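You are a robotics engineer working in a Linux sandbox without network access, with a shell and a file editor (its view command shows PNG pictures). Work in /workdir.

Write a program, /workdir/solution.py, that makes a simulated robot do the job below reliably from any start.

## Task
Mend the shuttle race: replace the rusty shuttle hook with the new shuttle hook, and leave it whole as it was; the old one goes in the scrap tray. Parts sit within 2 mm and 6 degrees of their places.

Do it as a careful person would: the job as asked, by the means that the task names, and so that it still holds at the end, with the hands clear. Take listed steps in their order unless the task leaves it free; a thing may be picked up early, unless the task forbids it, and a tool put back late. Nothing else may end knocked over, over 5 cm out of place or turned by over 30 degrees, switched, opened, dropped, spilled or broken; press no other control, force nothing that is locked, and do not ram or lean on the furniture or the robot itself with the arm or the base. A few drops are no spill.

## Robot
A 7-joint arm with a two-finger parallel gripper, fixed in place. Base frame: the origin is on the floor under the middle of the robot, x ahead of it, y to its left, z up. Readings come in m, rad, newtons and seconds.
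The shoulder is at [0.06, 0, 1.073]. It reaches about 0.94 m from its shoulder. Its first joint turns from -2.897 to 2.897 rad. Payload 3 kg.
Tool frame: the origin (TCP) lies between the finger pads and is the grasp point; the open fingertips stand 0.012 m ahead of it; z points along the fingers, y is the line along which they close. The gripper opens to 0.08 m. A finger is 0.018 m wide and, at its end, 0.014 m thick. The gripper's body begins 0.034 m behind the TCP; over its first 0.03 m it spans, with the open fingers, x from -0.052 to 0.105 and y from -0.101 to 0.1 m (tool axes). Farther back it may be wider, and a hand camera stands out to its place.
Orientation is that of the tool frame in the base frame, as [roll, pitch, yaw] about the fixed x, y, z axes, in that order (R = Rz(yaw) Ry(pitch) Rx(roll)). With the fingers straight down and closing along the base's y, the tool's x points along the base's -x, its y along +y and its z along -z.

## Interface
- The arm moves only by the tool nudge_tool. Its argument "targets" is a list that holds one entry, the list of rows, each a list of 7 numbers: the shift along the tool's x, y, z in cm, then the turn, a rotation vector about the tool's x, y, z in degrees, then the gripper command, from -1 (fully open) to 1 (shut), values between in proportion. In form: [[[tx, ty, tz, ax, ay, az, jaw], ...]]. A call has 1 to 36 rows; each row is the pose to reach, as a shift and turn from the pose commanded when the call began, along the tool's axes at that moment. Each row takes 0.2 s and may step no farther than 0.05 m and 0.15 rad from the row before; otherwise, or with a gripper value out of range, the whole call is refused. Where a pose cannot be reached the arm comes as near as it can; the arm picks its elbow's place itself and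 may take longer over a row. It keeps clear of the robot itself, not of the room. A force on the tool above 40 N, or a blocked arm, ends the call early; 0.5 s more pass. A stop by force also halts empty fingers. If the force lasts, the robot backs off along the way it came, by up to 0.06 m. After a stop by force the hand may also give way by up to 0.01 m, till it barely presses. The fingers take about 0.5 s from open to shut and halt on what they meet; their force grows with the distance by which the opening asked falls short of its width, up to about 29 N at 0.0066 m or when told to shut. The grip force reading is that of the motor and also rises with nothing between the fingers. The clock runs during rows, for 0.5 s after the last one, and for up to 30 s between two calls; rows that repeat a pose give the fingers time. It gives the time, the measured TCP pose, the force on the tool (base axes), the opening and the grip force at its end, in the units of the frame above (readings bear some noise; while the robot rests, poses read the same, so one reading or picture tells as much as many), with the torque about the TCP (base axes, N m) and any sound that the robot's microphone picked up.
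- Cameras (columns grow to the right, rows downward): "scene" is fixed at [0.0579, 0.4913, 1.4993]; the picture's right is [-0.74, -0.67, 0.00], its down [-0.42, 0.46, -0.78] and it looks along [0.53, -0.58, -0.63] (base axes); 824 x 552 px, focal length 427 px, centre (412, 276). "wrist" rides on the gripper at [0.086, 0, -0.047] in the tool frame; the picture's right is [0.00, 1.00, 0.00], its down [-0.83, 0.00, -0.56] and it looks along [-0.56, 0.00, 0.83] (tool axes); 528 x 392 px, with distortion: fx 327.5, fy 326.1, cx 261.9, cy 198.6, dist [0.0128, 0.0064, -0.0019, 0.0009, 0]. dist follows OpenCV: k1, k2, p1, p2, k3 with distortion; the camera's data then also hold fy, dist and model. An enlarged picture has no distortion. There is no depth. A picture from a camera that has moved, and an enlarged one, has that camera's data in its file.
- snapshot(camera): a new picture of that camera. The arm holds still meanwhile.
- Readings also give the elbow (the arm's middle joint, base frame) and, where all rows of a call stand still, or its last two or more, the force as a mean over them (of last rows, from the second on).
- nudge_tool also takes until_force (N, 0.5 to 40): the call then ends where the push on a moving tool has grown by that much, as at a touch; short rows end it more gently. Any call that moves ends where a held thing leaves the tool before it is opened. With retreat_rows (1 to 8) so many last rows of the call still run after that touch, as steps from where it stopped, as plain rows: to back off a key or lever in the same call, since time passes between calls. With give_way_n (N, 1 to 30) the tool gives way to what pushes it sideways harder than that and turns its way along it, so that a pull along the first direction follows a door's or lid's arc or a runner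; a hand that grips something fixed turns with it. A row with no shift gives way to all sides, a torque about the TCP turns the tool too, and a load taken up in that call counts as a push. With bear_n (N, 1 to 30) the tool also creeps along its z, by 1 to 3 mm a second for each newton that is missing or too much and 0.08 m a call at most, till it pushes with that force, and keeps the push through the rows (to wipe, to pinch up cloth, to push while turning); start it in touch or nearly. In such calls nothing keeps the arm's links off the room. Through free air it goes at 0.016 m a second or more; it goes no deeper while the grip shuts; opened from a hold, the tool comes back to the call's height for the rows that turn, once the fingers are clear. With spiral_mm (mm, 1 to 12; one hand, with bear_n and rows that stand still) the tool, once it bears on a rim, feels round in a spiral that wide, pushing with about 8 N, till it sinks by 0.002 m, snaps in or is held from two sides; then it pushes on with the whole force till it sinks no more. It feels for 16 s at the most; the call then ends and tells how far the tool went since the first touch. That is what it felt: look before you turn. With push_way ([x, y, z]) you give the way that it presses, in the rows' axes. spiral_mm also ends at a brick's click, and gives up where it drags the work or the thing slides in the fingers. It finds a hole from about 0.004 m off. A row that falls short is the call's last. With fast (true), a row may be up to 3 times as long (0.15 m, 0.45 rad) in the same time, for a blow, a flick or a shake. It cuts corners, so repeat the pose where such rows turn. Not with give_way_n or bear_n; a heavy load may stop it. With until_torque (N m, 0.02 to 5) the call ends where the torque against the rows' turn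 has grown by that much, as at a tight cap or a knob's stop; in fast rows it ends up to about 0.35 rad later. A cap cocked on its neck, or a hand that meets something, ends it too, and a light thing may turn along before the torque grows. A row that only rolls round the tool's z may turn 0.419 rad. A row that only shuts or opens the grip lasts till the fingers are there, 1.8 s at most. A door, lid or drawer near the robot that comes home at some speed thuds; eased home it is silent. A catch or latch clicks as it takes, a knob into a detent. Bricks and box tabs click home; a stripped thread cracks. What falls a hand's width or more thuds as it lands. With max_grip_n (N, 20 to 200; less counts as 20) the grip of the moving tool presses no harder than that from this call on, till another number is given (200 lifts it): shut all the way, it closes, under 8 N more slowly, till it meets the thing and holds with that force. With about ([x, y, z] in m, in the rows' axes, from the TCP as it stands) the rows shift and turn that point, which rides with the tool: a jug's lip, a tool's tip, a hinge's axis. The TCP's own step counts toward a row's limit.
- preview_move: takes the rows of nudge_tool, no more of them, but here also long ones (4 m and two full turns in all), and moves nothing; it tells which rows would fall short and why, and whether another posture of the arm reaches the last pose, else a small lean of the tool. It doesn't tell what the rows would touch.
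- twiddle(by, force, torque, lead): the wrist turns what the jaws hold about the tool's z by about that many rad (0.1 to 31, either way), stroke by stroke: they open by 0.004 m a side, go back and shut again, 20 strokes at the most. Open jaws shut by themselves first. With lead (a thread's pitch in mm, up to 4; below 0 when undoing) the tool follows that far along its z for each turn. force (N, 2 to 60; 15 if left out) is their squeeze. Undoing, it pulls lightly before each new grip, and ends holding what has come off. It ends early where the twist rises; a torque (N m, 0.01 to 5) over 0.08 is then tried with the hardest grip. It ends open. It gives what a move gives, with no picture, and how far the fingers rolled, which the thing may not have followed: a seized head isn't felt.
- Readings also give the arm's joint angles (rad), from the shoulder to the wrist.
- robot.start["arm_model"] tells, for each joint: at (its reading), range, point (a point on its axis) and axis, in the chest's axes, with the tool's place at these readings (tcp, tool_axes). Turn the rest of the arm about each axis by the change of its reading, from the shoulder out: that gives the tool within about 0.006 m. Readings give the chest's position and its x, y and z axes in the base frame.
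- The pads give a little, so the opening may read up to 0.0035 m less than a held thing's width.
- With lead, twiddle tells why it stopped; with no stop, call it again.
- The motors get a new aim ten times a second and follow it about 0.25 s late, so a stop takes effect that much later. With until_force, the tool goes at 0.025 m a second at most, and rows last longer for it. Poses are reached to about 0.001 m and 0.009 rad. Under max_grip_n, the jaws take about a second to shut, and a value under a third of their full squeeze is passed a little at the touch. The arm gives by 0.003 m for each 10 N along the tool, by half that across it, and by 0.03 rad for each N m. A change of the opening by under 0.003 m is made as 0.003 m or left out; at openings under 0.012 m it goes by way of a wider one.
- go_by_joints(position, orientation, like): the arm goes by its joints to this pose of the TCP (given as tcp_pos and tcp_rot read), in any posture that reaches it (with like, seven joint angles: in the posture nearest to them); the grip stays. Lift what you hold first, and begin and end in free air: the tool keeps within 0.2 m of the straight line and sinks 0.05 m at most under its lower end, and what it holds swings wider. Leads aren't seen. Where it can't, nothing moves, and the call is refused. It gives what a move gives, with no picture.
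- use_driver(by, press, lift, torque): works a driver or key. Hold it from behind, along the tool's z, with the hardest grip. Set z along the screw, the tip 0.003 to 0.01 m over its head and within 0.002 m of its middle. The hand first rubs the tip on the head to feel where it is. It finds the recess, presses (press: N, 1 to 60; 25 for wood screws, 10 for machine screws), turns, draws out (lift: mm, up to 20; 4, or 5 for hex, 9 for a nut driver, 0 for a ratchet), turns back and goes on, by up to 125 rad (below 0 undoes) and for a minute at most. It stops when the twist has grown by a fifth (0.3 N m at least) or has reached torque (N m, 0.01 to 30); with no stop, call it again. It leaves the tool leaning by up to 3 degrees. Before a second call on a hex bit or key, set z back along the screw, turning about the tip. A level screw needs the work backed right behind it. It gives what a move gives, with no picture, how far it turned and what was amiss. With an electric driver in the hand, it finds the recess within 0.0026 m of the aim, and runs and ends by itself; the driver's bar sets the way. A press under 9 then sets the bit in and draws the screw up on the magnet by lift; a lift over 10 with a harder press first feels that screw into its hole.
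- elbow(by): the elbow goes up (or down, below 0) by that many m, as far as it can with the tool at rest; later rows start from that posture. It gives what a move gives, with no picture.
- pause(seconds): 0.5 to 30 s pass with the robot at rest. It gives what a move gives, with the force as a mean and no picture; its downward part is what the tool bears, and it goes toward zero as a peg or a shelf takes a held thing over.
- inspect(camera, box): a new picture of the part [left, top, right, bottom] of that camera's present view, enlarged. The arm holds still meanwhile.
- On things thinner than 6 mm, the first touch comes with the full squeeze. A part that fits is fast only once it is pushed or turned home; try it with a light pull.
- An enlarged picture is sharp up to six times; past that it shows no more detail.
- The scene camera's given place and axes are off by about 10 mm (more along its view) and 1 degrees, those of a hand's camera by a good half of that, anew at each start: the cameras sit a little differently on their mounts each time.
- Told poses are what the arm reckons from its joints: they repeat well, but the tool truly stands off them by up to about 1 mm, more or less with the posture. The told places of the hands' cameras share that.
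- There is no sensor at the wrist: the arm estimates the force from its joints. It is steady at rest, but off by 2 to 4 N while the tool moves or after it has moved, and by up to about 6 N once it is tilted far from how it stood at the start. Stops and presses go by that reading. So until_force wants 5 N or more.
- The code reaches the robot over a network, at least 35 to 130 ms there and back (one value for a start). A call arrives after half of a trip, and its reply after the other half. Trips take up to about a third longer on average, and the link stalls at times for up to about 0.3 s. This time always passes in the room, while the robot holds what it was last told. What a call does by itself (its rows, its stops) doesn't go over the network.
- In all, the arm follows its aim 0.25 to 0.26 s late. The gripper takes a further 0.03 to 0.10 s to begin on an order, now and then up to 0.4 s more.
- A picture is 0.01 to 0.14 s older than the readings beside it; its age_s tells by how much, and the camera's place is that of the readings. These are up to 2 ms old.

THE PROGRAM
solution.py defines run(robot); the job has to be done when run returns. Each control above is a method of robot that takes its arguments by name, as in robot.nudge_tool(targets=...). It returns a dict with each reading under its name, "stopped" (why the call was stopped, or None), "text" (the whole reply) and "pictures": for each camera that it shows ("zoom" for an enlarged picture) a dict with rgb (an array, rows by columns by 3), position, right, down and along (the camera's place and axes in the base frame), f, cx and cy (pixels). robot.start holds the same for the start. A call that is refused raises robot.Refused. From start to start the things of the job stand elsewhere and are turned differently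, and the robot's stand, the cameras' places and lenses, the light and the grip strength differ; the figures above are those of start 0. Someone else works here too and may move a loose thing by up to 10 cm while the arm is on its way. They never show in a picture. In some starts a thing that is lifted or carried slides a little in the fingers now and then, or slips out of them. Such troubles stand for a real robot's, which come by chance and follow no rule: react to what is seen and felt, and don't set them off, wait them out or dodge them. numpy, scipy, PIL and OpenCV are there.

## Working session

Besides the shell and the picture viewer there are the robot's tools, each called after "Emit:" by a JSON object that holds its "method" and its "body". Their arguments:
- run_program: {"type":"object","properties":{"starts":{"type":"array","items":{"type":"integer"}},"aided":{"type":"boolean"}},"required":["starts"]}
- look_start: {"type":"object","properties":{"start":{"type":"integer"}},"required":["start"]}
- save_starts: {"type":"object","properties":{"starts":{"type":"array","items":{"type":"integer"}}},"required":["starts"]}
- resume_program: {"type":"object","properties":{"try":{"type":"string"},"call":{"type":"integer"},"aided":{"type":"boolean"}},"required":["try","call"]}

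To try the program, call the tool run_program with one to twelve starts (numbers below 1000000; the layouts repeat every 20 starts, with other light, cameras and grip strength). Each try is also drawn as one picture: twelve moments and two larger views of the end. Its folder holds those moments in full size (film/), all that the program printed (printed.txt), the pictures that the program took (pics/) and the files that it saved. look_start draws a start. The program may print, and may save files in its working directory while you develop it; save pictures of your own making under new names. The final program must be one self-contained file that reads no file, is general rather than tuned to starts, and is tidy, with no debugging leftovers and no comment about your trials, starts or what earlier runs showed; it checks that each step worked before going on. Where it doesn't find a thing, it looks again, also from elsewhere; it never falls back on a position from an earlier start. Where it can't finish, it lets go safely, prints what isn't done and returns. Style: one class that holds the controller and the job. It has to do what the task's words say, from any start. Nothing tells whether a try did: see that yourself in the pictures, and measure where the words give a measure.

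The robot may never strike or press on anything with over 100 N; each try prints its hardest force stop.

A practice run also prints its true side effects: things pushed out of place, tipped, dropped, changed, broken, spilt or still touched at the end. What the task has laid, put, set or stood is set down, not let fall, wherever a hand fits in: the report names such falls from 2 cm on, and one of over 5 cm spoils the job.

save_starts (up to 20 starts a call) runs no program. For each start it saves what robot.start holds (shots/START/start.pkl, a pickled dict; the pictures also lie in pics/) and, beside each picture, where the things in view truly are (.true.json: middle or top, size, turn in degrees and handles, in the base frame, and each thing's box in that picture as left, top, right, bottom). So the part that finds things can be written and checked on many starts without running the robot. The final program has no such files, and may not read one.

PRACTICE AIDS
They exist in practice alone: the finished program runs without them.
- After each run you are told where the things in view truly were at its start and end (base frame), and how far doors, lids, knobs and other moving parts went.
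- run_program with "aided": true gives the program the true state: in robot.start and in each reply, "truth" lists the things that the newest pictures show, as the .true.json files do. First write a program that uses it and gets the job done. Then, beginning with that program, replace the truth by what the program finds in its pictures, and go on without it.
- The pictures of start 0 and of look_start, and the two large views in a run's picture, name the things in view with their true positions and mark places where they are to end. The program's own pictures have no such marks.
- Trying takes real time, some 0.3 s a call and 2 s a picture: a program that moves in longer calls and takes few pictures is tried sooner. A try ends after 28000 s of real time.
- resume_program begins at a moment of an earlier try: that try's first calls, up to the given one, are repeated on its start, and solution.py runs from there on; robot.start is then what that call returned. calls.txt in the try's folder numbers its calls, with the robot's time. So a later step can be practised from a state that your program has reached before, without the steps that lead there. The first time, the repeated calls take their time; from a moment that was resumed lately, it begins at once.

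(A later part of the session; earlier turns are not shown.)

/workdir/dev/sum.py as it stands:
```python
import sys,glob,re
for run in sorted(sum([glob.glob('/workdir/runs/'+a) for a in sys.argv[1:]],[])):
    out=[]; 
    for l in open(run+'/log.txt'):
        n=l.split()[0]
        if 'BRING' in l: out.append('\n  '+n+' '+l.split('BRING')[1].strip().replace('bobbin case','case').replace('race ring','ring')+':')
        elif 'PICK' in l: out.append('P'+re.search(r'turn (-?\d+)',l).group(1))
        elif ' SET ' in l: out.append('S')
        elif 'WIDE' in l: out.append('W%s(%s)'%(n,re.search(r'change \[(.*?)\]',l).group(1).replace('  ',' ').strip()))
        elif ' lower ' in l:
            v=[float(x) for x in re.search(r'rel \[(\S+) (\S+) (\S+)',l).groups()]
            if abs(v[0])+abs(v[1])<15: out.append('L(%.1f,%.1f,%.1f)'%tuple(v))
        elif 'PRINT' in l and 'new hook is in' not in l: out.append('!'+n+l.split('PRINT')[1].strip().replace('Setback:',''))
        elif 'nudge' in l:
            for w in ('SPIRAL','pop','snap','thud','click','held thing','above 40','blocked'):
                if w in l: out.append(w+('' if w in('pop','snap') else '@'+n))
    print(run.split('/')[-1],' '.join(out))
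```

```bash
cd /workdir && ls && python3 dev/sum.py '033*' | head -150
```

```text
dev
pics
runs
shots
solution.py
src
start0
033_start29 
  23 case mat: P-12 pop S 
  41 bobbin mat: P-18 S 
  62 ring mat: P-30 pop S 
  83 rusty hook tray: P-0 S 
  102 new hook race: P0 L(-0.0,-0.6,-0.5) 
  124 ring race: P-30 L(0.6,-0.4,1.6) snap 
  148 bobbin race: P-18 L(-0.2,-0.2,0.0) 
  169 case race: P-12 L(0.3,-0.1,1.3) snap
033_start30 
  23 case mat: P-12 pop S 
  41 bobbin mat: P-18 S 
  60 ring mat: P-30 pop S 
  78 rusty hook tray: P-0 S 
  98 new hook race: P-0 L(0.2,-0.1,-0.4) 
  122 ring race: P-30 L(0.5,0.1,0.8) snap 
  151 bobbin race: P-18 L(-0.4,-0.4,-0.3) 
  169 case race: P-12 L(0.2,-0.2,0.8) snap
033_start32 
  23 case mat: P-12 pop S 
  42 bobbin mat: P-18 S 
  61 ring mat: P-30 pop S 
  80 rusty hook tray: P-0 S 
  99 new hook race: P0 L(-0.5,-0.3,-0.4) 
  116 ring race: P-30 !123 the fingers missed the race ring. P-30 L(0.1,0.1,1.4) snap 
  157 bobbin race: P-18 L(-0.2,0.2,0.3) 
  177 case race: P-12 L(0.2,0.4,0.9) snap
033_start33 
  23 case mat: P12 pop S 
  42 bobbin mat: P18 S 
  60 ring mat: P30 pop S 
  81 rusty hook tray: P-0 W93(-0.15 -0.09 0.07) S 
  101 new hook race: P0 L(0.5,-0.4,-0.1) 
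  119 ring race: P30 L(0.0,-0.1,1.0) snap 
  142 bobbin race: P18 L(0.1,0.1,0.1) 
  164 case race: P12 L(0.4,-0.2,1.2) snap
033_start34 
  23 case mat: P-12 pop S 
  42 bobbin mat: P-18 S 
  60 ring mat: P-30 pop S 
  79 rusty hook tray: P-10 W90(-0.09 0.01 -0.11) S 
  98 new hook race: P-10 L(0.2,-0.7,0.4) 
  121 ring race: P-30 L(-0.1,-0.6,1.6) snap 
  148 bobbin race: P-18 L(0.0,0.2,0.2) 
  171 case race: P-12 L(0.3,0.3,1.3) snap
033_start36 
  23 case mat: P-12 pop S 
  42 bobbin mat: P-18 S 
  61 ring mat: P-30 pop S 
  79 rusty hook tray: P-0 W90(-0.15 0.04 0.06) S 
  98 new hook race: P50 L(0.2,-0.5,0.2) 
  115 ring race: P-30 L(0.3,0.1,1.3) snap 
  142 bobbin race: P-18 L(-0.3,0.3,0.2) 
  161 case race: P-12 L(0.5,0.6,0.9) snap
033_start37 
  23 case mat: P-12 pop S 
  42 bobbin mat: P-18 S 
  60 ring mat: P-30 pop S 
  78 rusty hook tray: P-0 W90(-0.21 0.07 0.09) S 
  98 new hook race: P0 L(0.2,-0.1,-0.1) 
  117 ring race: P30 L(0.3,0.6,1.2) snap 
  145 bobbin race: P-18 L(0.5,-0.1,-0.2) 
  163 case race: P-12 L(0.2,0.0,1.1) snap
033_start38 
  23 case mat: P-12 pop S 
  42 bobbin mat: P18 S 
  62 ring mat: P30 pop S 
  80 rusty hook tray: P0 S 
  99 new hook race: P-0 L(0.3,-0.3,0.6) 
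  121 ring race: P30 L(0.6,0.2,1.2) snap 
  149 bobbin race: P18 L(0.2,-0.3,0.2) 
  167 case race: P-12 L(0.8,0.6,1.3) L(0.2,0.3,1.2) snap
033_start39 
  23 case mat: P-12 pop S 
  42 bobbin mat: P-18 S 
  60 ring mat: P-30 pop S 
  80 rusty hook tray: P-0 W91(-0.21 -0.12 0.79) S 
  101 new hook race: P10 L(0.1,0.0,-0.5) 
  118 ring race: P-30 L(0.4,0.1,0.8) snap 
  144 bobbin race: P-18 L(0.2,-0.1,-0.2) 
  167 case race: P-12 L(0.5,-0.1,0.9) snap
```

```bash
cd /workdir && wc -l src/* && cat src/a_head.py src/b_shapes.py src/c_vision.py
```

```text
   67 src/a_head.py
   64 src/b_shapes.py
  164 src/c_vision.py
   33 src/d_map.py
  228 src/e_arm.py
  285 src/f_find.py
  243 src/g_job.py
 1084 total
"""Mend the shuttle race: strip it, scrap the rusty hook, fit the new one and rebuild it.

Lengths are in mm and angles in degrees. A pose is a 4 x 4 matrix. A part's own frame has
its origin on the part's axis, at its underside. An outline is an array of edge points,
each row a position and the direction of the edge there.
"""
from itertools import cycle
from types import SimpleNamespace

import cv2
import numpy as np
from numpy.linalg import inv, norm
from scipy.spatial.transform import Rotation


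def moved(start, change):
    """A pose shifted by change[:3] and turned about its origin by the vector change[3:]."""
    result = start.copy()
    result[:3, 3] += change[:3]
    result[:3, :3] = cv2.Rodrigues(np.radians(np.array(change[3:], float)))[0] @ start[:3, :3]
    return result


def level(x, y, z, yaw=0.0):
    return moved(np.eye(4), [x, y, z, 0, 0, yaw])


def yaw_of(pose):
    return np.degrees(np.arctan2(pose[1, 0], pose[0, 0]))


def tilt_of(pose):
    return np.degrees(np.arccos(min(1.0, abs(pose[2, 2]))))


def wrap(angle):
    return (angle + 180) % 360 - 180


def carried(pose, points):
    return points[..., :3] @ pose[:3, :3].T + pose[:3, 3]


def polar(radius, angle, z):
    return radius * np.cos(np.radians(angle)), radius * np.sin(np.radians(angle)), z


def arc(radius, z, first=0, last=360, at=(0, 0), pitch=1.5):
    count = max(8, int(radius * np.radians(last - first) / pitch))
    t = np.radians(first + (last - first) * (np.arange(count) + 0.5) / count)
    return np.column_stack([at[0] + radius * np.cos(t), at[1] + radius * np.sin(t), z + 0 * t,
                            -np.sin(t), np.cos(t), 0 * t])


def line(a, b, pitch=1.0):
    span = np.subtract(b, a, dtype=float)
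    count = max(2, int(norm(span) / pitch))
    t = (np.arange(count)[:, None] + 0.5) / count
    return np.hstack([a + t * span, np.tile(span / norm(span), (count, 1))])


def mirrored(*pieces):
    """Outline pieces together with their mirror images across x = 0."""
    half = np.vstack(pieces)
    return np.vstack([half, half * [-1, 1, 1, -1, 1, 1]])


PLATE = mirrored(line((54.7, -40, 23.5), (54.7, 40, 23.5), 4), line((28, 41.7, 23.5), (52, 41.7, 23.5), 4),
                 line((0, -41.7, 23.5), (52, -41.7, 23.5), 4))
BLOCK = np.vstack([PLATE, mirrored(
    line((44.3, -7, 26.6), (44.3, 7, 26.6)), line((33, 7.85, 26.6), (43, 7.85, 26.6)),
    line((33, -7.85, 26.6), (43, -7.85, 26.6)), arc(3.9, 28.3, at=(37, 0), pitch=1), arc(0.9, 55.3, at=(7, 33.4)))])
CUP = arc(21.7, 41)
RING = np.vstack([arc(28, 10, pitch=3), arc(28.8, 9, pitch=3), arc(17.35, 10)])
BOBBIN = np.vstack([arc(10.2, 12, pitch=1), arc(2.9, 12, pitch=0.7)])
CASE = np.vstack([arc(11.2, 15.1, 112, 428), arc(12.25, 14, 112, 428), mirrored(
    line((3.95, 11.5, 14.7), (2.85, 35, 14.7)), line((0, 37.2, 14.7), (1.5, 37.2, 14.7)),
    line((9, -2, 15.9), (9, 2, 15.9)), line((0, 2.6, 15.9), (8, 2.6, 15.9)), line((0, -2.6, 15.9), (8, -2.6, 15.9)))])
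HOOK = np.vstack([arc(20.8, 5, -10, 183), arc(16.55, 5, -10, 171, pitch=3), arc(12.35, 2.8, 142, 348, pitch=1),
                  line(polar(16.55, -12, 5), polar(20.8, -12, 5), 0.5),
                  line(polar(16.55, 172, 5), polar(20.9, 193, 5), 0.7),
                  line(polar(12.35, -6.4, 2.8), polar(16.5, -11.6, 2.8), 0.7),
                  line(polar(12.35, 134, 2.8), polar(16.5, 139, 2.8), 0.7), arc(1.1, 15)])
TRAY = mirrored(line((42.5, -30, 19), (42.5, 30, 19), 3), line((0, 37.5, 19), (35, 37.5, 19), 3),
                line((0, -37.5, 19), (35, -37.5, 19), 3), line((39.5, -30, 19), (39.5, 30, 19), 3),
                line((0, 34.5, 19), (35, 34.5, 19), 3), line((0, -34.5, 19), (35, -34.5, 19), 3))

MOUNT = np.eye(4)
MOUNT[:3, :3] = Rotation.from_euler('xyz', [-34.2, 0, 90], degrees=True).as_matrix()
MOUNT[:3, 3] = 85.6, -0.2, -47.3
PAD = np.vstack([line((9.4, -4.4, 0), (9.4, 7.6, 0), 0.5), line((2, -6, 0), (7, -6, 0)),
                 line((2, 9.35, 0), (12, 9.35, 0))])
PAD_FACE = np.array([[0, 0, 1, 9], [1, 0, 0, 0], [0, 1, 0, 0], [0, 0, 0, 1.0]])


FINGERS_DOWN = np.diag([1.0, -1, -1, 1])
SHOULDER = np.array([60, 0, 1073.0])
HAND_BOXES = np.array([[[-22, -101, -60], [22, 101, -34]], [[-32, -102, -110], [32, 102, -55]],
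                       [[-52, -17, -110], [-22, 17, -37]], [[22, -16, -100], [105, 16, -34]],
                       [[-60, -60, -260], [60, 60, -110]]], float)
BENCH_HEIGHT = 780.0
CARRY_HEIGHT = 62.0
TRAY_FLOOR = 4.0
PLATE_TOP = 24.0
VIEWPOINTS = ((-95, 0), (-135, -30), (-135, 30), (-45, 0), (-185, 0), (-10, -60), (-160, 70), (-10, 60), (-160, -70))

# seat: height in the race; rim: height at which the part lands when it misses the seat;
# grip: height of the TCP on the part; width and gape: finger opening on it and before taking it;
# turns: hand headings, from the part's -y, that meet a flat and miss the horn; foot: its lower edge;
# press: for a snap fit, the finger opening and the height on the part at which it is pushed home.
PARTS = {
    'bobbin case': SimpleNamespace(
        outline=CASE, foot=arc(12.25, 0.5), round=False, seat=38, rim=51, grip=19, width=23.8, gape=40,
        press=(8, 15.9), turns=(12, -12, 36, -36, 168, -168, 144, -144)),
    'bobbin': SimpleNamespace(
        outline=BOBBIN, foot=arc(10.2, 0.5), round=True, seat=38, rim=51, grip=19, width=19.2, gape=36,
        press=None, turns=range(-162, 180, 36)),
    'race ring': SimpleNamespace(
        outline=RING, foot=arc(28.8, 0.3, pitch=3), round=True, seat=34, rim=41, grip=13.5, width=56.8, gape=74,
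        press=(38, 10), turns=range(-170, 180, 20)),
    'new hook': SimpleNamespace(
        outline=HOOK, foot=np.vstack([arc(12.35, 0.3, 150, 340), arc(20.8, 0.3, -10, 183)]), round=False, seat=36,
        rim=41, grip=19, width=3.6, gape=18, press=None, turns=range(-180, 180, 10)),
}
PARTS['rusty hook'] = PARTS['new hook']
THINGS = dict(PARTS, block=SimpleNamespace(outline=BLOCK, round=False),
              tray=SimpleNamespace(outline=TRAY, round=False))
STEPS = [('bobbin case', 'mat'), ('bobbin', 'mat'), ('race ring', 'mat'), ('rusty hook', 'tray'),
         ('new hook', 'race'), ('race ring', 'race'), ('bobbin', 'race'), ('bobbin case', 'race')]


class ShuttleRace:
    """The controller and the job. A step that goes wrong raises RuntimeError and is tried again."""

    def __init__(self, robot):
        self.robot = robot
        self.lens = inv(MOUNT)
        self.table = BENCH_HEIGHT
        self.at = {}
        self.seated = ['rusty hook', 'race ring', 'bobbin', 'bobbin case']
        self.held, self.grip = None, None
        self.mat, self.free, self.tall = None, None, np.zeros((0, 3))
        self.jaw, self.snapped, self.bias = -1.0, False, np.zeros(3)
        self.viewpoints = cycle(VIEWPOINTS)
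        self.read(robot.start)

    # Pictures

    @staticmethod
    def view_of(picture, opening=80.0):
        camera = np.eye(4)
        axes = np.column_stack([picture['right'], picture['down'], picture['along']])
        camera[:3, :3] = Rotation.from_matrix(axes).as_matrix()
        camera[:3, 3] = 1000 * np.asarray(picture['position'])
        return SimpleNamespace(
            image=cv2.GaussianBlur(picture['rgb'].astype('f4'), (0, 0), 0.9), f=picture['f'],
            centre=np.array([picture['cx'], picture['cy']]) - 0.5, tool=camera @ inv(MOUNT), opening=opening)

    def to_camera(self, view, pose):
        return self.lens @ inv(view.tool) @ pose

    @staticmethod
    def pixels(view, to_camera, points):
        seen = carried(to_camera, points)
        return view.centre + view.f * seen[..., :2] / np.maximum(seen[..., 2:], 1.0)

    @staticmethod
    def sample(view, pixels):
        return cv2.remap(view.image, pixels.astype('f4'), None, cv2.INTER_LINEAR,
                         borderMode=cv2.BORDER_REPLICATE)

    @staticmethod
    def inside(view, pixels, margin=3):
        return ((pixels > margin) & (pixels < np.array(view.image.shape[1::-1]) - 1 - margin)).all(-1)

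    @staticmethod
    def finger_boxes(opening):
        half = opening / 2
        right = np.array([[[-9, half, -10], [9, half + 14, 9]], [[-7, half, 9], [7, half + 13, 12]],
                          [[-11, half, -40], [11, half + 26, -8]]])
        left = right.copy()
        left[:, :, 1] = -right[:, ::-1, 1]
        return np.vstack([right, left])

    def unhidden(self, view, pose, points, screens=()):
        """Which points show in the view, with neither a finger nor a screen (a box in tool axes) before them."""
        eye = inv(self.lens)[:3, 3]
        rays = carried(inv(view.tool) @ pose, points) - eye + 1e-6
        free = self.inside(view, self.pixels(view, self.to_camera(view, pose), points))
        for low, high in [*self.finger_boxes(view.opening), *screens]:
            a, b = (low - 0.5 - eye) / rays, (high + 0.5 - eye) / rays
            free &= np.minimum(a, b).max(-1) > np.minimum(np.maximum(a, b).min(-1), 1.0)
        return free

    def edges(self, view, to_camera, outline, reach):
        """The picture's edges next to an outline, within reach mm: places, normals and weights."""
        at = self.pixels(view, to_camera, outline)
        along = self.pixels(view, to_camera, outline[:, :3] + 0.1 * outline[:, 3:]) - at
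        along /= norm(along, axis=1, keepdims=True) + 1e-9
        normal = along[:, ::-1] * [-1, 1]
        span = max(2.0, reach * view.f / carried(to_camera, outline)[:, 2].mean())
        steps = np.arange(-np.ceil(span) - 1.5, np.ceil(span) + 1.6, 0.5)
        across = at[:, None] + normal[:, None] * steps[:, None]
        profile = sum(self.sample(view, across + k * along[:, None]) for k in (-1.5, 0, 1.5)) / 3
        slope = norm(profile[:, 2:] - profile[:, :-2], axis=-1)
        before, here, after, steps = slope[:, :-2], slope[:, 1:-1], slope[:, 2:], steps[2:-2]
        merit = (here >= before) * (here >= after) * here / (here + 10) * np.exp(-(steps / span) ** 2)
        best = np.arange(len(at)), merit.argmax(1)
        bend = np.minimum(before[best] - 2 * here[best] + after[best], -1e-6)
        offset = steps[best[1]] + np.clip(0.25 * (before[best] - after[best]) / bend, -0.5, 0.5)
        weight = (merit[best] > 0) * self.inside(view, at) * here[best] ** 2 / (here[best] ** 2 + 16)
        return at + normal * offset[:, None], normal, weight, span

    def align(self, sights, spread, reaches, guess=0.0):
        """Fit changes, of about the given spread, that lay outlines on the edges in their pictures.

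        sights(change) lists (view, to_camera, outline). Gives the change and each sight's share of matched edge.
        """
        spread = np.array(spread, float)
        change = guess + np.zeros(len(spread))
        for reach in reaches:
            found = [self.edges(*sight, reach) for sight in sights(change)]
            weight = np.concatenate([edge[2] for edge in found])
            width = np.concatenate([np.full(len(edge[2]), max(0.6, edge[3] / 4)) for edge in found])

            def misfit(trial):
                return np.concatenate([((self.pixels(*sight) - edge[0]) * edge[1]).sum(1)
                                       for sight, edge in zip(sights(trial), found)])

            error = misfit(change)
            slope = np.column_stack([(misfit(change + 0.01 * unit) - error) / 0.01 for unit in np.eye(len(change))])
            step = 0 * change
            for _ in range(6):
                trust = weight / (1 + ((error + slope @ step) / width) ** 2) / width ** 2 / 4
                step = np.linalg.solve(slope.T * trust @ slope + np.diag(spread ** -2),
                                       -slope.T @ (trust * error) - change / spread ** 2)
            change = change + step
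        matched = weight * np.exp(-(misfit(change) / 1.2) ** 2)
        ends = np.cumsum([len(edge[2]) for edge in found])[:-1]
        return change, [part.mean() for part in np.split(matched, ends)]

    def flat(self, view, pose, half, cell):
        """The view laid out on the x-y plane of a pose, and where it really shows that plane."""
        axis = np.arange(-half, half + cell / 2, cell)
        points = np.stack([*np.meshgrid(axis, axis), np.zeros((len(axis), len(axis)))], -1)
        pixels = self.pixels(view, self.to_camera(view, pose), points)
        return self.sample(view, pixels), self.inside(view, pixels), points

    def scan(self, view, outline, about, radius, yaws, count=3):
        """The poses in the plane of about, within radius of it, at which an outline fits the view best."""
        height = np.median(outline[:, 2])
        outline = outline[abs(outline[:, 2] - height) < 4]
        plane = about @ level(0, 0, height)
        cell = max(0.4, 0.8 * norm(self.to_camera(view, plane)[:3, 3]) / view.f, radius / 150)
        size = int(norm(outline[:, :2], axis=1).max() / cell) + 2
        image, shown, points = self.flat(view, plane, radius + size * cell, cell)
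        gradient = cv2.Sobel(image, -1, 1, 0) + 1j * cv2.Sobel(image, -1, 0, 1)
        field = shown * (gradient ** 2).sum(-1) / ((abs(gradient) ** 2).sum(-1) + 30 ** 2)
        field = cv2.GaussianBlur(np.dstack([field.real, field.imag]).astype('f4'), (0, 0), 0.7)
        scores = []
        for yaw in yaws:
            turned = level(0, 0, 0, yaw)
            column, row = np.rint(carried(turned, outline)[:, :2] / cell).astype(int).T + size
            double = 2 * np.arctan2(*carried(turned, outline[:, 3:])[:, 1::-1].T)
            template = np.zeros((2 * size + 1, 2 * size + 1, 2), 'f4')
            np.add.at(template, (row, column), -np.column_stack([np.cos(double), np.sin(double)]) / len(row))
            scores.append(cv2.matchTemplate(field, template, cv2.TM_CCORR))
        best, which = np.max(scores, 0), np.argmax(scores, 0)
        points = points[size:-size, size:-size]
        poses = []
        for _ in range(count):
            peak = np.unravel_index(best.argmax(), best.shape)
            poses.append(about @ level(*points[peak], yaws[which[peak]]))
            best[norm(points - points[peak], axis=-1) < max(2.0, radius / 20)] = -1
        return poses

    def refine(self, view, outline, pose, spread, reaches=(1.5, 0.8, 0.5, 0.3, 0.3), screens=(), axes=np.eye(4)):
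        """A pose fitted to one view, and its share of matched edge. The spread counts along axes."""
        shown = self.unhidden(view, pose, outline, screens)
        if shown.mean() < 0.2:
            return pose, 0.0
        start, to_camera = inv(axes) @ pose, self.to_camera(view, axes)
        change, (match,) = self.align(lambda d: [(view, to_camera @ moved(start, d), outline[shown])], spread, reaches)
        return axes @ moved(start, change), match

    @staticmethod
    def best_fit(fit, starts):
        """The best result of fit(start), over the starts and over small steps from the best of them."""
        best = max(map(fit, starts), key=lambda result: result[1])
        nearby = [fit(best[0] @ level(*polar(0.9, angle, 0))) for angle in range(0, 360, 90)]
        return max([best, *nearby], key=lambda result: result[1])

    @staticmethod
    def pad_outline(opening):
        return mirrored(PAD + [opening / 2, 0, 0, 0, 0, 0])
```

```bash
cd /workdir && cat src/d_map.py src/e_arm.py
```

```text
    def tall_things(self, views, table):
        """Points of whatever stands more than 30 mm over the table, by stereo between the views."""
        first = views[0]
        rows, columns = np.indices(first.image.shape[:2])
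        to_base = inv(self.to_camera(first, np.eye(4)))
        pixels = np.dstack([columns, rows])
        rays = np.dstack([(pixels - first.centre) / first.f, np.ones(rows.shape)]) @ to_base[:3, :3].T
        eye = to_base[:3, 3]
        details = [SimpleNamespace(image=view.image - cv2.GaussianBlur(view.image, (0, 0), 4)) for view in views]
        heights = np.array([-1e5, -1000, 0, 300, 500, 600, 660, 700, *(table + np.arange(-50, 200, 6.0))])
        costs = []
        for z in heights:
            points = eye + rays * ((z - eye[2]) / np.minimum(rays[..., 2:], -0.05))
            cost = 0
            for view, detail in zip(views[1:], details[1:]):
                there = self.pixels(view, self.to_camera(view, np.eye(4)), points)
                gap = abs(self.sample(detail, there) - details[0].image).mean(-1)
                cost = cost + cv2.blur(np.where(self.inside(view, there), gap, 4).astype('f4'), (7, 7))
            costs.append(cost / (len(views) - 1))
        costs = np.array(costs)
        z, best, low = heights[costs.argmin(0)], costs.min(0), costs[heights < table + 20].min(0)
        sure = (z > table + 30) & (low > 2.2 * best + 1)
        sure &= abs(z - cv2.medianBlur(z.astype('f4'), 5)) < 7
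        sure = cv2.morphologyEx(sure.astype('u1'), cv2.MORPH_OPEN, np.ones((3, 3), 'u1')) > 0
        points = (eye + rays * ((z - eye[2]) / np.minimum(rays[..., 2], -0.05))[..., None])[sure]
        cells, counts = np.unique(np.rint(points / 6), axis=0, return_counts=True)
        return 6 * cells[counts >= 4]

    @staticmethod
    def is_green(colours):
        hue, saturation, value = np.moveaxis(cv2.cvtColor(colours / np.float32(255), cv2.COLOR_RGB2HSV), -1, 0)
        return (hue > 104) & (hue < 184) & (saturation > 0.2) & (value < 0.6)

    # Arm

    def read(self, reply):
        self.tool = np.eye(4)
        self.tool[:3, :3] = Rotation.from_euler('xyz', reply['tcp_rot']).as_matrix()
        self.tool[:3, 3] = 1000 * np.asarray(reply['tcp_pos']) + self.bias
        self.opening = 1000 * reply['gripper_width']
        self.force = np.asarray(reply['force'])
        heard = str(reply.get('heard'))
        if 'snap' in heard or 'pop' in heard:
            self.snapped = heard.rfind('snap') > heard.rfind('pop')

    def nudge(self, changes, **limits):
        """Run rows, each a pose in the tool's present axes. Tells whether they ran to their end."""
        rows = [[*(change[:3, 3] / 10).tolist(),
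                 *Rotation.from_matrix(change[:3, :3]).as_rotvec(degrees=True).tolist(), self.jaw]
                for change in changes]
        reply = self.robot.nudge_tool(targets=[rows], **limits)
        self.read(reply)
        if self.held and self.opening < PARTS[self.held].width / 2:
            name, self.held = self.held, None
            self.at[name] = self.tool @ self.grip
            raise RuntimeError(f'the {name} slipped out of the fingers')
        return not reply['stopped']

    def fingers(self, opening, **limits):
        self.jaw = 1 - opening / 40
        if abs(self.opening - opening) > 2:
            self.nudge([np.eye(4)] * 2, **limits)

    @staticmethod
    def bearing(pose):
        return np.degrees(np.arctan2(pose[1, 3] - SHOULDER[1], pose[0, 3] - SHOULDER[0]))

    def stance(self, pose):
        """A tool pose as place, heading and lean; the heading is counted within the last joint's range."""
        lean = np.array([pose[1, 2], -pose[0, 2]])
        lean *= tilt_of(pose) / (norm(lean) + 1e-12)
        heading, bearing = yaw_of(moved(pose, [0, 0, 0, *-lean, 0])), self.bearing(pose)
        return np.array([*pose[:3, 3], bearing + 45 + (heading - bearing - 45) % 360, *lean])

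    @staticmethod
    def pose_of(stance):
        return moved(level(*stance[:4]) @ FINGERS_DOWN, [0, 0, 0, *stance[4:], 0])

    def path(self, start, goal, step):
        a, b = self.stance(start), self.stance(goal)
        count = int(max(norm((b - a)[:3]) / step, norm((b - a)[3:]) / 6)) + 1
        return [self.pose_of(a + (b - a) * (k + 1) / count) for k in range(count)]

    def move(self, goal, step=25.0, feel=False):
        """A straight move; with feel it ends at the first touch. Tells whether it went all the way."""
        path = self.path(self.tool, goal, step)
        limits = {'until_force': 6.0} if feel else {}
        return all(self.nudge([inv(self.tool) @ pose for pose in path[k:k + 24]], **limits)
                   for k in range(0, len(path), 24))

    def rise(self, height, step, **limits):
        """Go straight up, or down, from the pose last commanded."""
        count = int(abs(height) / step) + 1
        return self.nudge([level(*self.tool[2, :3] * height * (k + 1) / count) for k in range(count)], **limits)

    def lower(self, depth, step=1.5):
        """Go straight down till something is touched. Tells whether the whole depth was free."""
        return self.rise(-depth, step, until_force=6.0)

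    @staticmethod
    def at_height(pose, z):
        return level(0, 0, z - pose[2, 3]) @ pose

    def over(self, pose):
        """The pose above a grasp from which it is looked at, and at which the hand travels."""
        return self.at_height(pose, max(pose[2, 3] + 45, self.table + 85))

    def travel(self, goal):
        """Rise, cross and come down to a goal; the hand turns over the mat's middle where that leaves more room."""
        clear = self.table + CARRY_HEIGHT + (self.tool[2, 3] - (self.tool @ self.grip)[2, 3] if self.held else 12)
        start, end = self.stance(self.tool), self.stance(goal)
        if norm((end - start)[:2]) < 4 and norm((end - start)[3:]) < 8:
            routes = [[end]]
        else:
            low = max(clear, min(start[2], end[2]))
            leave, arrive = start.copy(), end.copy()
            leave[2], arrive[2] = max(start[2], low), max(end[2], low)
            routes = [[leave, arrive, end]]
            for share in (0.3, 0.6, 1.0):
                for near in (leave, arrive):
                    hub = near[:2] + share * (self.mat[:2, 3] - near[:2])
                    routes.append([leave, [*hub, *leave[2:]], [*hub, *arrive[2:]], arrive, end])
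        plans = []
        for route in routes:
            stops = [self.tool] + [self.pose_of(np.array(stance)) for stance in route]
            legs = [(b, min(self.clearance(pose, self.tall, self.opening) for pose in self.path(a, b, 15)))
                    for a, b in zip(stops, stops[1:]) if not np.allclose(a, b, atol=1e-3)]
            plans.append((sum(max(0, 15 - room) ** 2 + 4 for _, room in legs), legs))
        for stop, room in min(plans, key=lambda plan: plan[0])[1]:
            if not self.move(stop, 20 if self.held else 30, feel=room < 12):
                raise RuntimeError('the hand met something on its way')

    def look(self, pose=None, half=50.0):
        """A picture from the hand, enlarged to half mm round a pose. It also tells the readings' bias."""
        size = np.array([528, 392])
        box = np.array([0, 0, *size])
        if pose is not None:
            lens = self.robot.start['pictures']['wrist']
            x, y, z = self.to_camera(self, pose)[:3, 3]
            z = max(z, 30.0)
            extent = np.minimum(size * half * lens['f'] / z / size[1], size / 2)
            centre = np.clip([lens['cx'] + lens['f'] * x / z, lens['cy'] + lens['f'] * y / z], extent, size - extent)
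            box = np.rint([*centre - extent, *centre + extent])
        reply = self.robot.inspect(camera='wrist', box=[int(side) for side in box])
        view = self.view_of(reply['pictures']['zoom'], self.opening)
        self.bias += 0.2 * (view.tool - self.tool)[:3, 3]
        self.tool = view.tool
        return view

    # Room and reach

    def reach_margin(self, pose):
        """How far a tool pose lies within the reach of the arm and the range of its last joint."""
        wrist = pose[:3, 3] - 210.4 * pose[:3, 2] - SHOULDER
        along = wrist @ pose[:3, 2]
        stretch = np.hypot(along, norm(wrist - along * pose[:3, 2]) - 88)
        heading = self.stance(pose)[3] - self.bearing(pose)
        return min(719.4 - stretch, heading - 66, 384 - tilt_of(pose) * 0.7 - heading)

    def clearance(self, pose, points, opening=80.0, cap=15.0):
        """The least distance from the hand at a pose to the points, up to cap; below 0 where they meet."""
        points = carried(inv(pose), points)
        points = points[(abs(points[:, :2]) < 105 + cap).all(1) & (points[:, 2] < 12 + cap)]
        if not len(points):
            return cap
        boxes = np.vstack([HAND_BOXES, self.finger_boxes(opening)])
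        outside = np.maximum(boxes[:, None, 0] - points, points - boxes[:, None, 1])
        return min(cap, (norm(np.maximum(outside, 0), axis=-1) + np.minimum(outside.max(-1), 0)).min())

    def obstacles(self, name, on_race=False):
        """Points on all that stands about, but for the named part and, for work on the race, what is seated."""
        plate = np.array([(x, y, PLATE_TOP) for x in np.linspace(-55, 55, 12) for y in np.linspace(-42.5, 42.5, 10)])
        posts = mirrored(line((7, 33.4, 24), (7, 33.4, 57), 3))
        points = [self.tall] + [carried(self.at['block'], piece) for piece in (plate, posts, BLOCK[::3])]
        if not on_race:
            points.append(carried(self.at['block'], arc(25.5, 41, pitch=5)))
        for other, pose in self.at.items():
            if other not in (name, 'block') and not (on_race and other in self.seated):
                points.append(carried(pose, THINGS[other].outline[::2]))
        return np.vstack(points)

    def seat(self, name):
        return self.at['block'] @ level(0, 0, PARTS[name].seat)

    def fitness(self, pose, name, points):
        """How well the hand fits at a pose: 0 with room all round, below -10 where it touches or can't reach."""
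        return (min(self.clearance(pose, points, PARTS[name].gape), 10) - 10
                + 5 * min(self.reach_margin(pose) - 3, self.reach_margin(self.over(pose)) - 1, 0))

    def plan_grasp(self, name, place):
        """The tool pose that best takes a part and, if it is bound for the race, also sets it in."""
        part, pose = PARTS[name], self.at[name]
        here, there = self.obstacles(name, self.above_race(name)), self.obstacles(name, True)
        options = []
        for turn in part.turns:
            grip = level(0, 0, part.grip, turn - 90) @ FINGERS_DOWN
            fit = self.fitness(pose @ grip, name, here)
            merit = fit - abs(self.stance(pose @ grip)[3] - self.stance(self.tool)[3]) / 150
            if place == 'race' or name in self.seated:
                merit += max(self.fitness(self.seat(name) @ grip, name, there), -12) / 1.5 - abs(turn) / 50
            options.append((merit, fit, pose @ grip))
        if max(self.reach_margin(option[2]) for option in options) < 2:
            return self.plan_stretch(name, here)
        return max(options, key=lambda option: option[0])[2]

    def plan_stretch(self, name, points):
        """A grasp with the fingers leaning outward, for a part beyond the upright hand's reach."""
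        part, pose = PARTS[name], self.at[name]
        points = points[norm(points[:, :2] - pose[:2, 3], axis=1) < 190]
        bearing, options = self.bearing(pose), []
        for lean in range(6, 47, 2):
            for side in range(-40, 11, 5):
                for short in (0, 3, 6):
                    tool = level(*pose[:3, 3], bearing + side) @ level(-short, 0, part.grip + lean / 14)
                    tool = tool @ moved(FINGERS_DOWN, [0, 0, 0, 0, -lean, 0])
                    if self.reach_margin(tool) > 2:
                        room = self.clearance(tool, points, part.gape, cap=6)
                        options.append((room - lean / 8 - short / 3 - abs(side) / 20, tool))
        if not options:
            raise RuntimeError(f'the {name} lies out of reach')
        return max(options, key=lambda option: option[0])[1]

    def plan_parking(self, name, free):
        """A pose on free mat for the held part, near the race and turned much as it will be set in."""
        part, points = PARTS[name], self.obstacles(name)
        middle = len(free) // 2

        def cells(places):
            column, row = np.clip(np.rint(carried(inv(self.mat), places)[..., :2] / 2).astype(int) + middle,
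                                  0, 2 * middle).T
            return row.T, column.T

        for other, pose in self.at.items():
            if other != name:
                shape = np.column_stack(cells(carried(pose, THINGS[other].outline))[::-1])
                cv2.fillConvexPoly(free, cv2.convexHull(shape.astype('i4')), 0)
        room = 2 * cv2.distanceTransform(free, cv2.DIST_L2, 5)
        rows, columns = np.nonzero(room[::4, ::4] > 14)
        spots = carried(self.mat, np.column_stack([8 * columns - 2 * middle, 8 * rows - 2 * middle, 0 * rows]))
        spots[:, 2] = self.table
        cost = norm(spots[:, :2] - self.at['block'][:2, 3], axis=1) / 40
        cost += np.maximum(norm(spots - SHOULDER, axis=1) - 830, 0) / 5
        if 'new hook' not in (name, *self.seated):
            cost += np.maximum(120 - norm(spots - self.at['new hook'][:3, 3], axis=1), 0) / 15
        options = []
        for turn in range(-180, 180, 15):
            turned = level(0, 0, 0, yaw_of(self.at['block']) + turn)
            margin = room[cells(spots[:, None] + carried(turned, part.outline[::3]))].min(1)
            merit = np.minimum(margin, 16) - 16 - cost - abs(turn) / 25
            options += [(merit[k], level(*spots[k]) @ turned) for k in np.nonzero(margin > 5)[0]]
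        best, choice = -np.inf, None
        for merit, pose in sorted(options, key=lambda option: -option[0]):
            if merit <= best:
                break
            fit = self.fitness(pose @ inv(self.grip), name, points)
            if fit > -9 and merit + fit > best:
                best, choice = merit + fit, pose
        if choice is None:
            raise RuntimeError(f'there is no room on the mat for the {name}')
        return choice
```

```bash
cd /workdir && cat src/f_find.py
```

```text
    # Finding things

    def colour_fits(self, view, name, pose):
        """Whether a thing at this pose has its colour: a blue ring, a red tray, a brown or a bright hook."""
        patch = {'race ring': arc(23, 10), 'tray': TRAY, 'new hook': arc(8, 2.8), 'rusty hook': arc(8, 2.8)}.get(name)
        if patch is None:
            return True
        pixels = self.pixels(view, self.to_camera(view, pose), patch[self.unhidden(view, pose, patch)])
        if not len(pixels):
            return True
        red, green, blue = np.median(self.sample(view, pixels[None])[0], axis=0) + 5
        rusty = red > 1.25 * green
        return {'race ring': blue > 1.25 * red, 'tray': red > 1.4 * green, 'new hook': not rusty}.get(name, rusty)

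    def with_foot(self, view, name, pose):
        """A part's outline together with the stretch of its lower edge that faces the camera."""
        foot = PARTS[name].foot
        eye = (inv(self.to_camera(view, pose))[:3, 3] - foot[:, :3])[:, :2]
        facing = (eye * foot[:, :2]).sum(1) > 0.4 * norm(eye, axis=1) * norm(foot[:, :2], axis=1)
        return np.vstack([PARTS[name].outline, foot[facing]])

    def spot(self, view, name, about, radius, swing=180):
        """The best level pose of a thing within radius and swing of about, and its share of matched edge."""
        thing = THINGS[name]
        outline = thing.outline
        if name == 'block' and 'race ring' not in self.seated:
            outline = np.vstack([BLOCK, CUP])
        loose = name in PARTS and about[2, 3] < self.table + PLATE_TOP + 2
        step = 170 / norm(outline[:, :2], axis=1).max() * (0.5 if radius < 40 else 1)
        yaws = [0] if thing.round else step * np.arange(-int(swing / step), int(swing / step) + 1)
        reaches = (1.5, 0.8, 0.5, 0.3, 0.3) if radius < 40 else (3, 2, 1, 0.5)
        spread = [3, 3, 0.2, 0.05, 0.05, 0.01 if thing.round else 5]

        def fit(start):
            pose, match = self.refine(view, self.with_foot(view, name, start) if loose else outline, start,
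                                      spread, reaches, self.screens())
            return pose, match * self.colour_fits(view, name, pose)

        return self.best_fit(fit, [about, *self.scan(view, thing.outline, about, radius, yaws)])

    def screens(self):
        """The box, in tool axes, that the held part hides."""
        if not self.held:
            return []
        part = PARTS[self.held]
        points = carried(self.grip, np.vstack([part.outline, part.foot]))
        return [(points.min(0), points.max(0))]

    def set_block(self, pose):
        for name in self.seated:
            self.at[name] = pose @ inv(self.at['block']) @ self.at[name]
        self.at['block'] = pose

    def upright(self, pose, height):
        return level(*pose[:2, 3], self.table + height, yaw_of(pose))

    def measure_block(self, view):
        pose, match = self.spot(view, 'block', self.upright(self.at['block'], 0), 20, 15)
        if match < 0.45:
            raise RuntimeError('the race block is not where it was')
        self.set_block(pose)

    def above_race(self, name):
        offset = (inv(self.at['block']) @ self.at[name])[:3, 3]
        return norm(offset[:2]) < 15 and offset[2] > PLATE_TOP

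    def place_of(self, name):
        """Where a part was last seen to rest: 'race', 'tray' or 'mat', else None."""
        pose = self.at[name]
        offset = inv(self.at['block'] @ level(0, 0, PARTS[name].seat)) @ pose
        square = PARTS[name].round or abs(yaw_of(offset)) < 3.5
        if norm(offset[:2, 3]) < 1.5 and abs(offset[2, 3]) < 1.9 and tilt_of(offset) < 2.5 and square:
            return 'race'
        if (abs((inv(self.at['tray']) @ pose)[:3, 3]) < (32, 27, 12)).all():
            return 'tray'
        return 'mat' if abs(pose[2, 3] - self.table) < 2.5 and tilt_of(pose) < 4 else None

    def measure(self, name):
        """Look at a part from where the hand is and bring its pose up to date."""
        on_race = self.above_race(name)
        view = self.look(self.at['block'] @ level(0, 0, 38) if on_race else self.at[name], 42 if on_race else 45)
        if on_race:
            self.measure_block(view)
        pose, match = self.spot(view, name, self.at[name], 20)
        if match < 0.5:
            raise RuntimeError(f'the {name} is not where it was')
        self.at[name] = pose

    def measure_hold(self, view, lifted=True):
        """Bring the held part's pose in the hand up to date; it may have ridden up, slid down or tipped."""
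        part = PARTS[self.held]
        outline = self.with_foot(view, self.held, view.tool @ self.grip) if lifted else part.outline
        turn = 0.01 if part.round else 2

        def fit(slide, tip, spread):
            start = view.tool @ moved(np.eye(4), [0, 0, slide, 0, tip, 0]) @ self.grip
            pose, match = self.refine(view, outline, start, spread, axes=view.tool)
            return pose, match - 0.01 * abs(slide) - 0.003 * abs(tip)

        pose, match = max((fit(slide, 0, [0.3, 0.4, 0.6, 0.03, 0.7 if lifted else 0.1, turn])
                           for slide in (0, -1, 1, -2, 2)), key=lambda result: result[1])
        if lifted and match < 0.55:
            pose, match = max([(pose, match + 0.05)] + [
                fit(slide, tip, [0.7, 0.5, 1.5, 0.3, 4, 2 * turn])
                for slide in (-2, 0, 2, 4, 6) for tip in (-12, -5, 0, 5, 12)], key=lambda result: result[1])
        if match < 0.35:
            raise RuntimeError(f'the {self.held} has shifted in the fingers')
        self.grip = inv(view.tool) @ pose

    # Getting to know the bench

    def mat_in(self, picture):
        """The middle of the green mat in a picture from any camera, or None."""
        axis = np.arange(-1000, 1000, 4.0)
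        grid = np.stack([*np.meshgrid(axis, axis), np.full((len(axis), len(axis)), self.table)], -1)
        view = self.view_of(picture)
        to_camera = inv(view.tool @ MOUNT)
        pixels = self.pixels(view, to_camera, grid)
        green = self.is_green(self.sample(view, pixels)) & self.inside(view, pixels) & (norm(grid - SHOULDER, axis=-1) > 350)
        green = cv2.morphologyEx(green.astype('u1'), cv2.MORPH_OPEN, np.ones((4, 4), 'u1'))
        count, labels, stats, _ = cv2.connectedComponentsWithStats(green)
        if count < 2 or stats[1:, 4].max() * 16 < 15000:
            return None
        return cv2.minAreaRect(grid[labels == 1 + stats[1:, 4].argmax()][:, :2].astype('f4'))[0]

    def overlook(self, middle, ahead, aside=0.0):
        """A tool pose high on the near side of a point, with the camera looking outward over it."""
        above = level(*middle, self.table + 312, self.bearing(level(*middle, 0)))
        ahead = min(ahead, 730 - norm(np.subtract(middle, SHOULDER[:2])))
        return above @ level(ahead, aside, 0, 180) @ FINGERS_DOWN

    def find_mat(self):
        """Find the mat in the scene picture, or else by sweeping the hand's camera round."""
        if not self.move(self.at_height(self.tool, max(self.tool[2, 3], self.table + 312))):
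            raise RuntimeError('the hand met something on its way')
        middle, bearing = self.mat_in(self.robot.start['pictures']['scene']), self.bearing(self.tool)
        for turn in (0, 35, 70, 105, -35, -70):
            if middle is None:
                self.move(self.overlook(SHOULDER[:2] + polar(650, bearing + turn, 0)[:2], -200))
                middle = (self.mat_in(self.robot.snapshot(camera='scene')['pictures']['scene'])
                          or self.mat_in(self.robot.inspect(camera='wrist', box=[0, 0, 528, 392])['pictures']['zoom']))
        if middle is None:
            raise RuntimeError('the mat was not found')
        self.mat = level(*middle, self.table)

    def overview(self):
        """A wide view of the mat, each time from another place."""
        self.travel(self.overlook(self.mat[:2, 3], *next(self.viewpoints)))
        return self.look()

    def best_spot(self, views, name, about, radius, swing=180):
        return max((self.spot(view, name, about, radius, swing) for view in views), key=lambda fit: fit[1])

    def find_fingers(self):
        """Place the camera on the hand by the look of the finger pads; gives the view that was used."""
        self.fingers(13)
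        view = self.look(self.tool @ level(9, 0, 3), 26)
        outline, options = self.pad_outline(view.opening), []
        dark, bright = (mirrored(line((view.opening / 2 + y, 5, 0), (view.opening / 2 + y, 8, 0))) for y in (6, 11.5))
        for depth in range(-15, 16, 5):
            for pose in self.scan(view, outline, view.tool @ PAD_FACE @ level(0, 0, depth), 30, [0], 2):
                start = self.to_camera(view, pose)
                shift, (match,) = self.align(lambda d: [(view, moved(start, [*d, 0, 0, 0]), outline)],
                                             [5, 5, 5], (1.5, 1, 0.6, 0.4, 0.3))
                face = moved(start, [*shift, 0, 0, 0])
                pad, steel = (self.sample(view, self.pixels(view, face, strip)[None]).mean(-1) for strip in (dark, bright))
                options.append((match * (steel > 1.5 * (pad + 5)).all(), face))
        match, face = max(options, key=lambda option: option[0])
        if match < 0.25:
            raise RuntimeError('the finger pads were not made out')
        self.lens = face @ inv(PAD_FACE)
        self.fingers(80)
        return view

    def calibrate(self, pad_views, race_views, reaches):
        """Fit the camera's mount and focal length, and the block's pose, to views of the pads and the whole race.

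        Each view of the race starts from its own best fit; the shifts between the views are then fitted away.
        """
        lens, block = self.lens, self.at['block']
        race = np.vstack([BLOCK] + [PARTS[name].outline + [0, 0, PARTS[name].seat, 0, 0, 0]
                                    for name in ('race ring', 'bobbin case')])
        shown = [race[self.unhidden(view, block, race)] for view in race_views]
        shifts = []
        for view in race_views:
            own, _ = self.best_fit(lambda start: self.refine(view, race, start, [3, 3, 1, 0.02, 0.02, 0.02]),
                                   [self.spot(view, 'block', block, 10, 0)[0]])
            shifts += list((own - block)[:3, 3])

        def changed(d):
            return (np.diag([1 + d[6] / 100, 1 + d[6] / 100, 1, 1]) @ moved(np.eye(4), d[:6]) @ lens,
                    moved(block, [*d[7:10], 0, 0, d[10]]))

        def sights(d):
            new_lens, new_block = changed(d)
            return ([(view, new_lens @ PAD_FACE, self.pad_outline(view.opening + d[11] * (view.opening < 70)))
                     for view in pad_views]
                    + [(view, new_lens @ inv(view.tool) @ level(*shift) @ new_block, outline)
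                       for view, outline, shift in zip(race_views, shown, d[12:].reshape(-1, 3))])

        spread = [3, 3, 3, 1, 1, 1, 0.1, 5, 5, 5, 2, 0.3] + [0.2] * len(shifts)
        change, matches = self.align(sights, spread, reaches, np.array([0] * 12 + shifts))
        if min(matches[len(pad_views):]) < 0.4 or abs(change[12:]).max() > 1.5:
            raise RuntimeError('the views of the race do not agree')
        self.lens, block = changed(change)
        self.set_block(block)
        self.table = block[2, 3]

    def find_race(self, views):
        """Find the whole race: the ring gives its place and the horn of the case its turn."""
        ring, match = max((self.best_spot(views[:1], 'race ring', self.upright(self.mat, 34 + rise), 220)
                           for rise in (0, -15, 15)), key=lambda fit: fit[1])
        case, _ = self.spot(views[0], 'bobbin case', ring @ level(0, 0, 4), 10)
        block, _ = self.spot(views[0], 'block', case @ level(0, 0, -38), 10, 8)
        if match < 0.5:
            raise RuntimeError('the race was not found')
        self.at = {'block': block, **{name: block @ level(0, 0, PARTS[name].seat) for name in self.seated}}

    def map_mat(self, views):
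        """Chart the mat, and the tall things round it."""
        green, self.mat = 0, self.upright(self.mat, 0)
        for view in views:
            image, shown, _ = self.flat(view, self.mat, 260, 2)
            green = green | (self.is_green(image) & shown)
        green = cv2.morphologyEx(green.astype('u1'), cv2.MORPH_OPEN, np.ones((5, 5), 'u1'))
        _, labels, stats, _ = cv2.connectedComponentsWithStats(green)
        sizes = stats[:, 4] * (np.arange(len(stats)) > 0)
        outline = cv2.convexHull(np.argwhere((sizes > sizes.max() / 5)[labels])[:, ::-1].astype('i4'))
        self.free = cv2.fillConvexPoly(np.zeros_like(green), outline, 1)
        tall = self.tall_things(views, self.table)
        cells = (carried(inv(self.mat), tall)[:, :2] + 260) / 2
        self.tall = tall[[cv2.pointPolygonTest(outline, cell.tolist(), False) < 0 for cell in cells]]

    def over_support(self, pose):
        return any((abs((inv(self.at[name]) @ pose)[:2, 3]) < THINGS[name].outline[:, :2].max(0)).all()
                   for name in ('tray', 'block'))

    def search(self, view, name):
        """The best pose in a wide view for a thing on the mat, in the tray or on the block, and its match."""
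        yaw = yaw_of(self.at.get(name, self.mat))
        options = [self.spot(view, name, level(*self.mat[:2, 3], self.table, yaw), 240,
                             {'block': 85, 'tray': 90}.get(name, 180))]
        if name in PARTS:
            options = [] if self.over_support(options[0][0]) else options
            for support, height, radius in (('tray', TRAY_FLOOR, 40), ('block', PLATE_TOP, 55),
                                            ('block', PARTS[name].seat, 10), ('block', PARTS[name].rim, 15)):
                options.append(self.spot(view, name, level(*self.at[support][:2, 3], self.table + height, yaw), radius))
        return max(options, key=lambda fit: fit[1])

    def find_loose(self, views, name):
        """Search the views for a thing, and add views from elsewhere till it is found."""
        fits = []
        while len(fits) < 2 or max(match for _, match in fits) < (0.5 if name == 'block' else 0.62):
            if len(fits) == len(VIEWPOINTS):
                raise RuntimeError(f'the {name} was not found')
            if len(fits) == len(views):
                views.append(self.overview())
            fits.append(self.search(views[len(fits)], name))
        pose, _ = max(fits, key=lambda fit: fit[1])
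        if name == 'block':
            self.set_block(pose)
        else:
            self.at[name] = pose

    def survey(self):
        """Find the bench and the things on it, and calibrate the hand's camera."""
        self.lens, self.table = inv(MOUNT), BENCH_HEIGHT
        self.find_mat()
        self.travel(self.overlook(self.mat[:2, 3], *VIEWPOINTS[0]))
        narrow = self.find_fingers()
        views = [self.overview() for _ in range(5)]
        self.find_race(views)
        self.calibrate([narrow, views[0]], views[:4], (3, 2, 1.5, 1, 0.6, 0.4, 0.3))
        self.map_mat(views)
        for name in ('tray', 'new hook'):
            self.find_loose(views, name)
        above = self.over(self.plan_grasp('bobbin case', 'mat'))
        inward = np.array(polar(1, self.bearing(above) + 180, 0))
        close = []
        for shift in (90 * inward + [0, 0, 110], 45 * inward, 22 * above[:3, 0] - [0, 0, 22], np.zeros(3)):
            self.travel(level(*shift) @ above)
            close.append(self.look(self.at['block'] @ level(0, 0, 38), 48))
        self.measure_block(close[-1])
        self.calibrate([narrow, views[0]], close, (0.6, 0.4, 0.3, 0.3))
```

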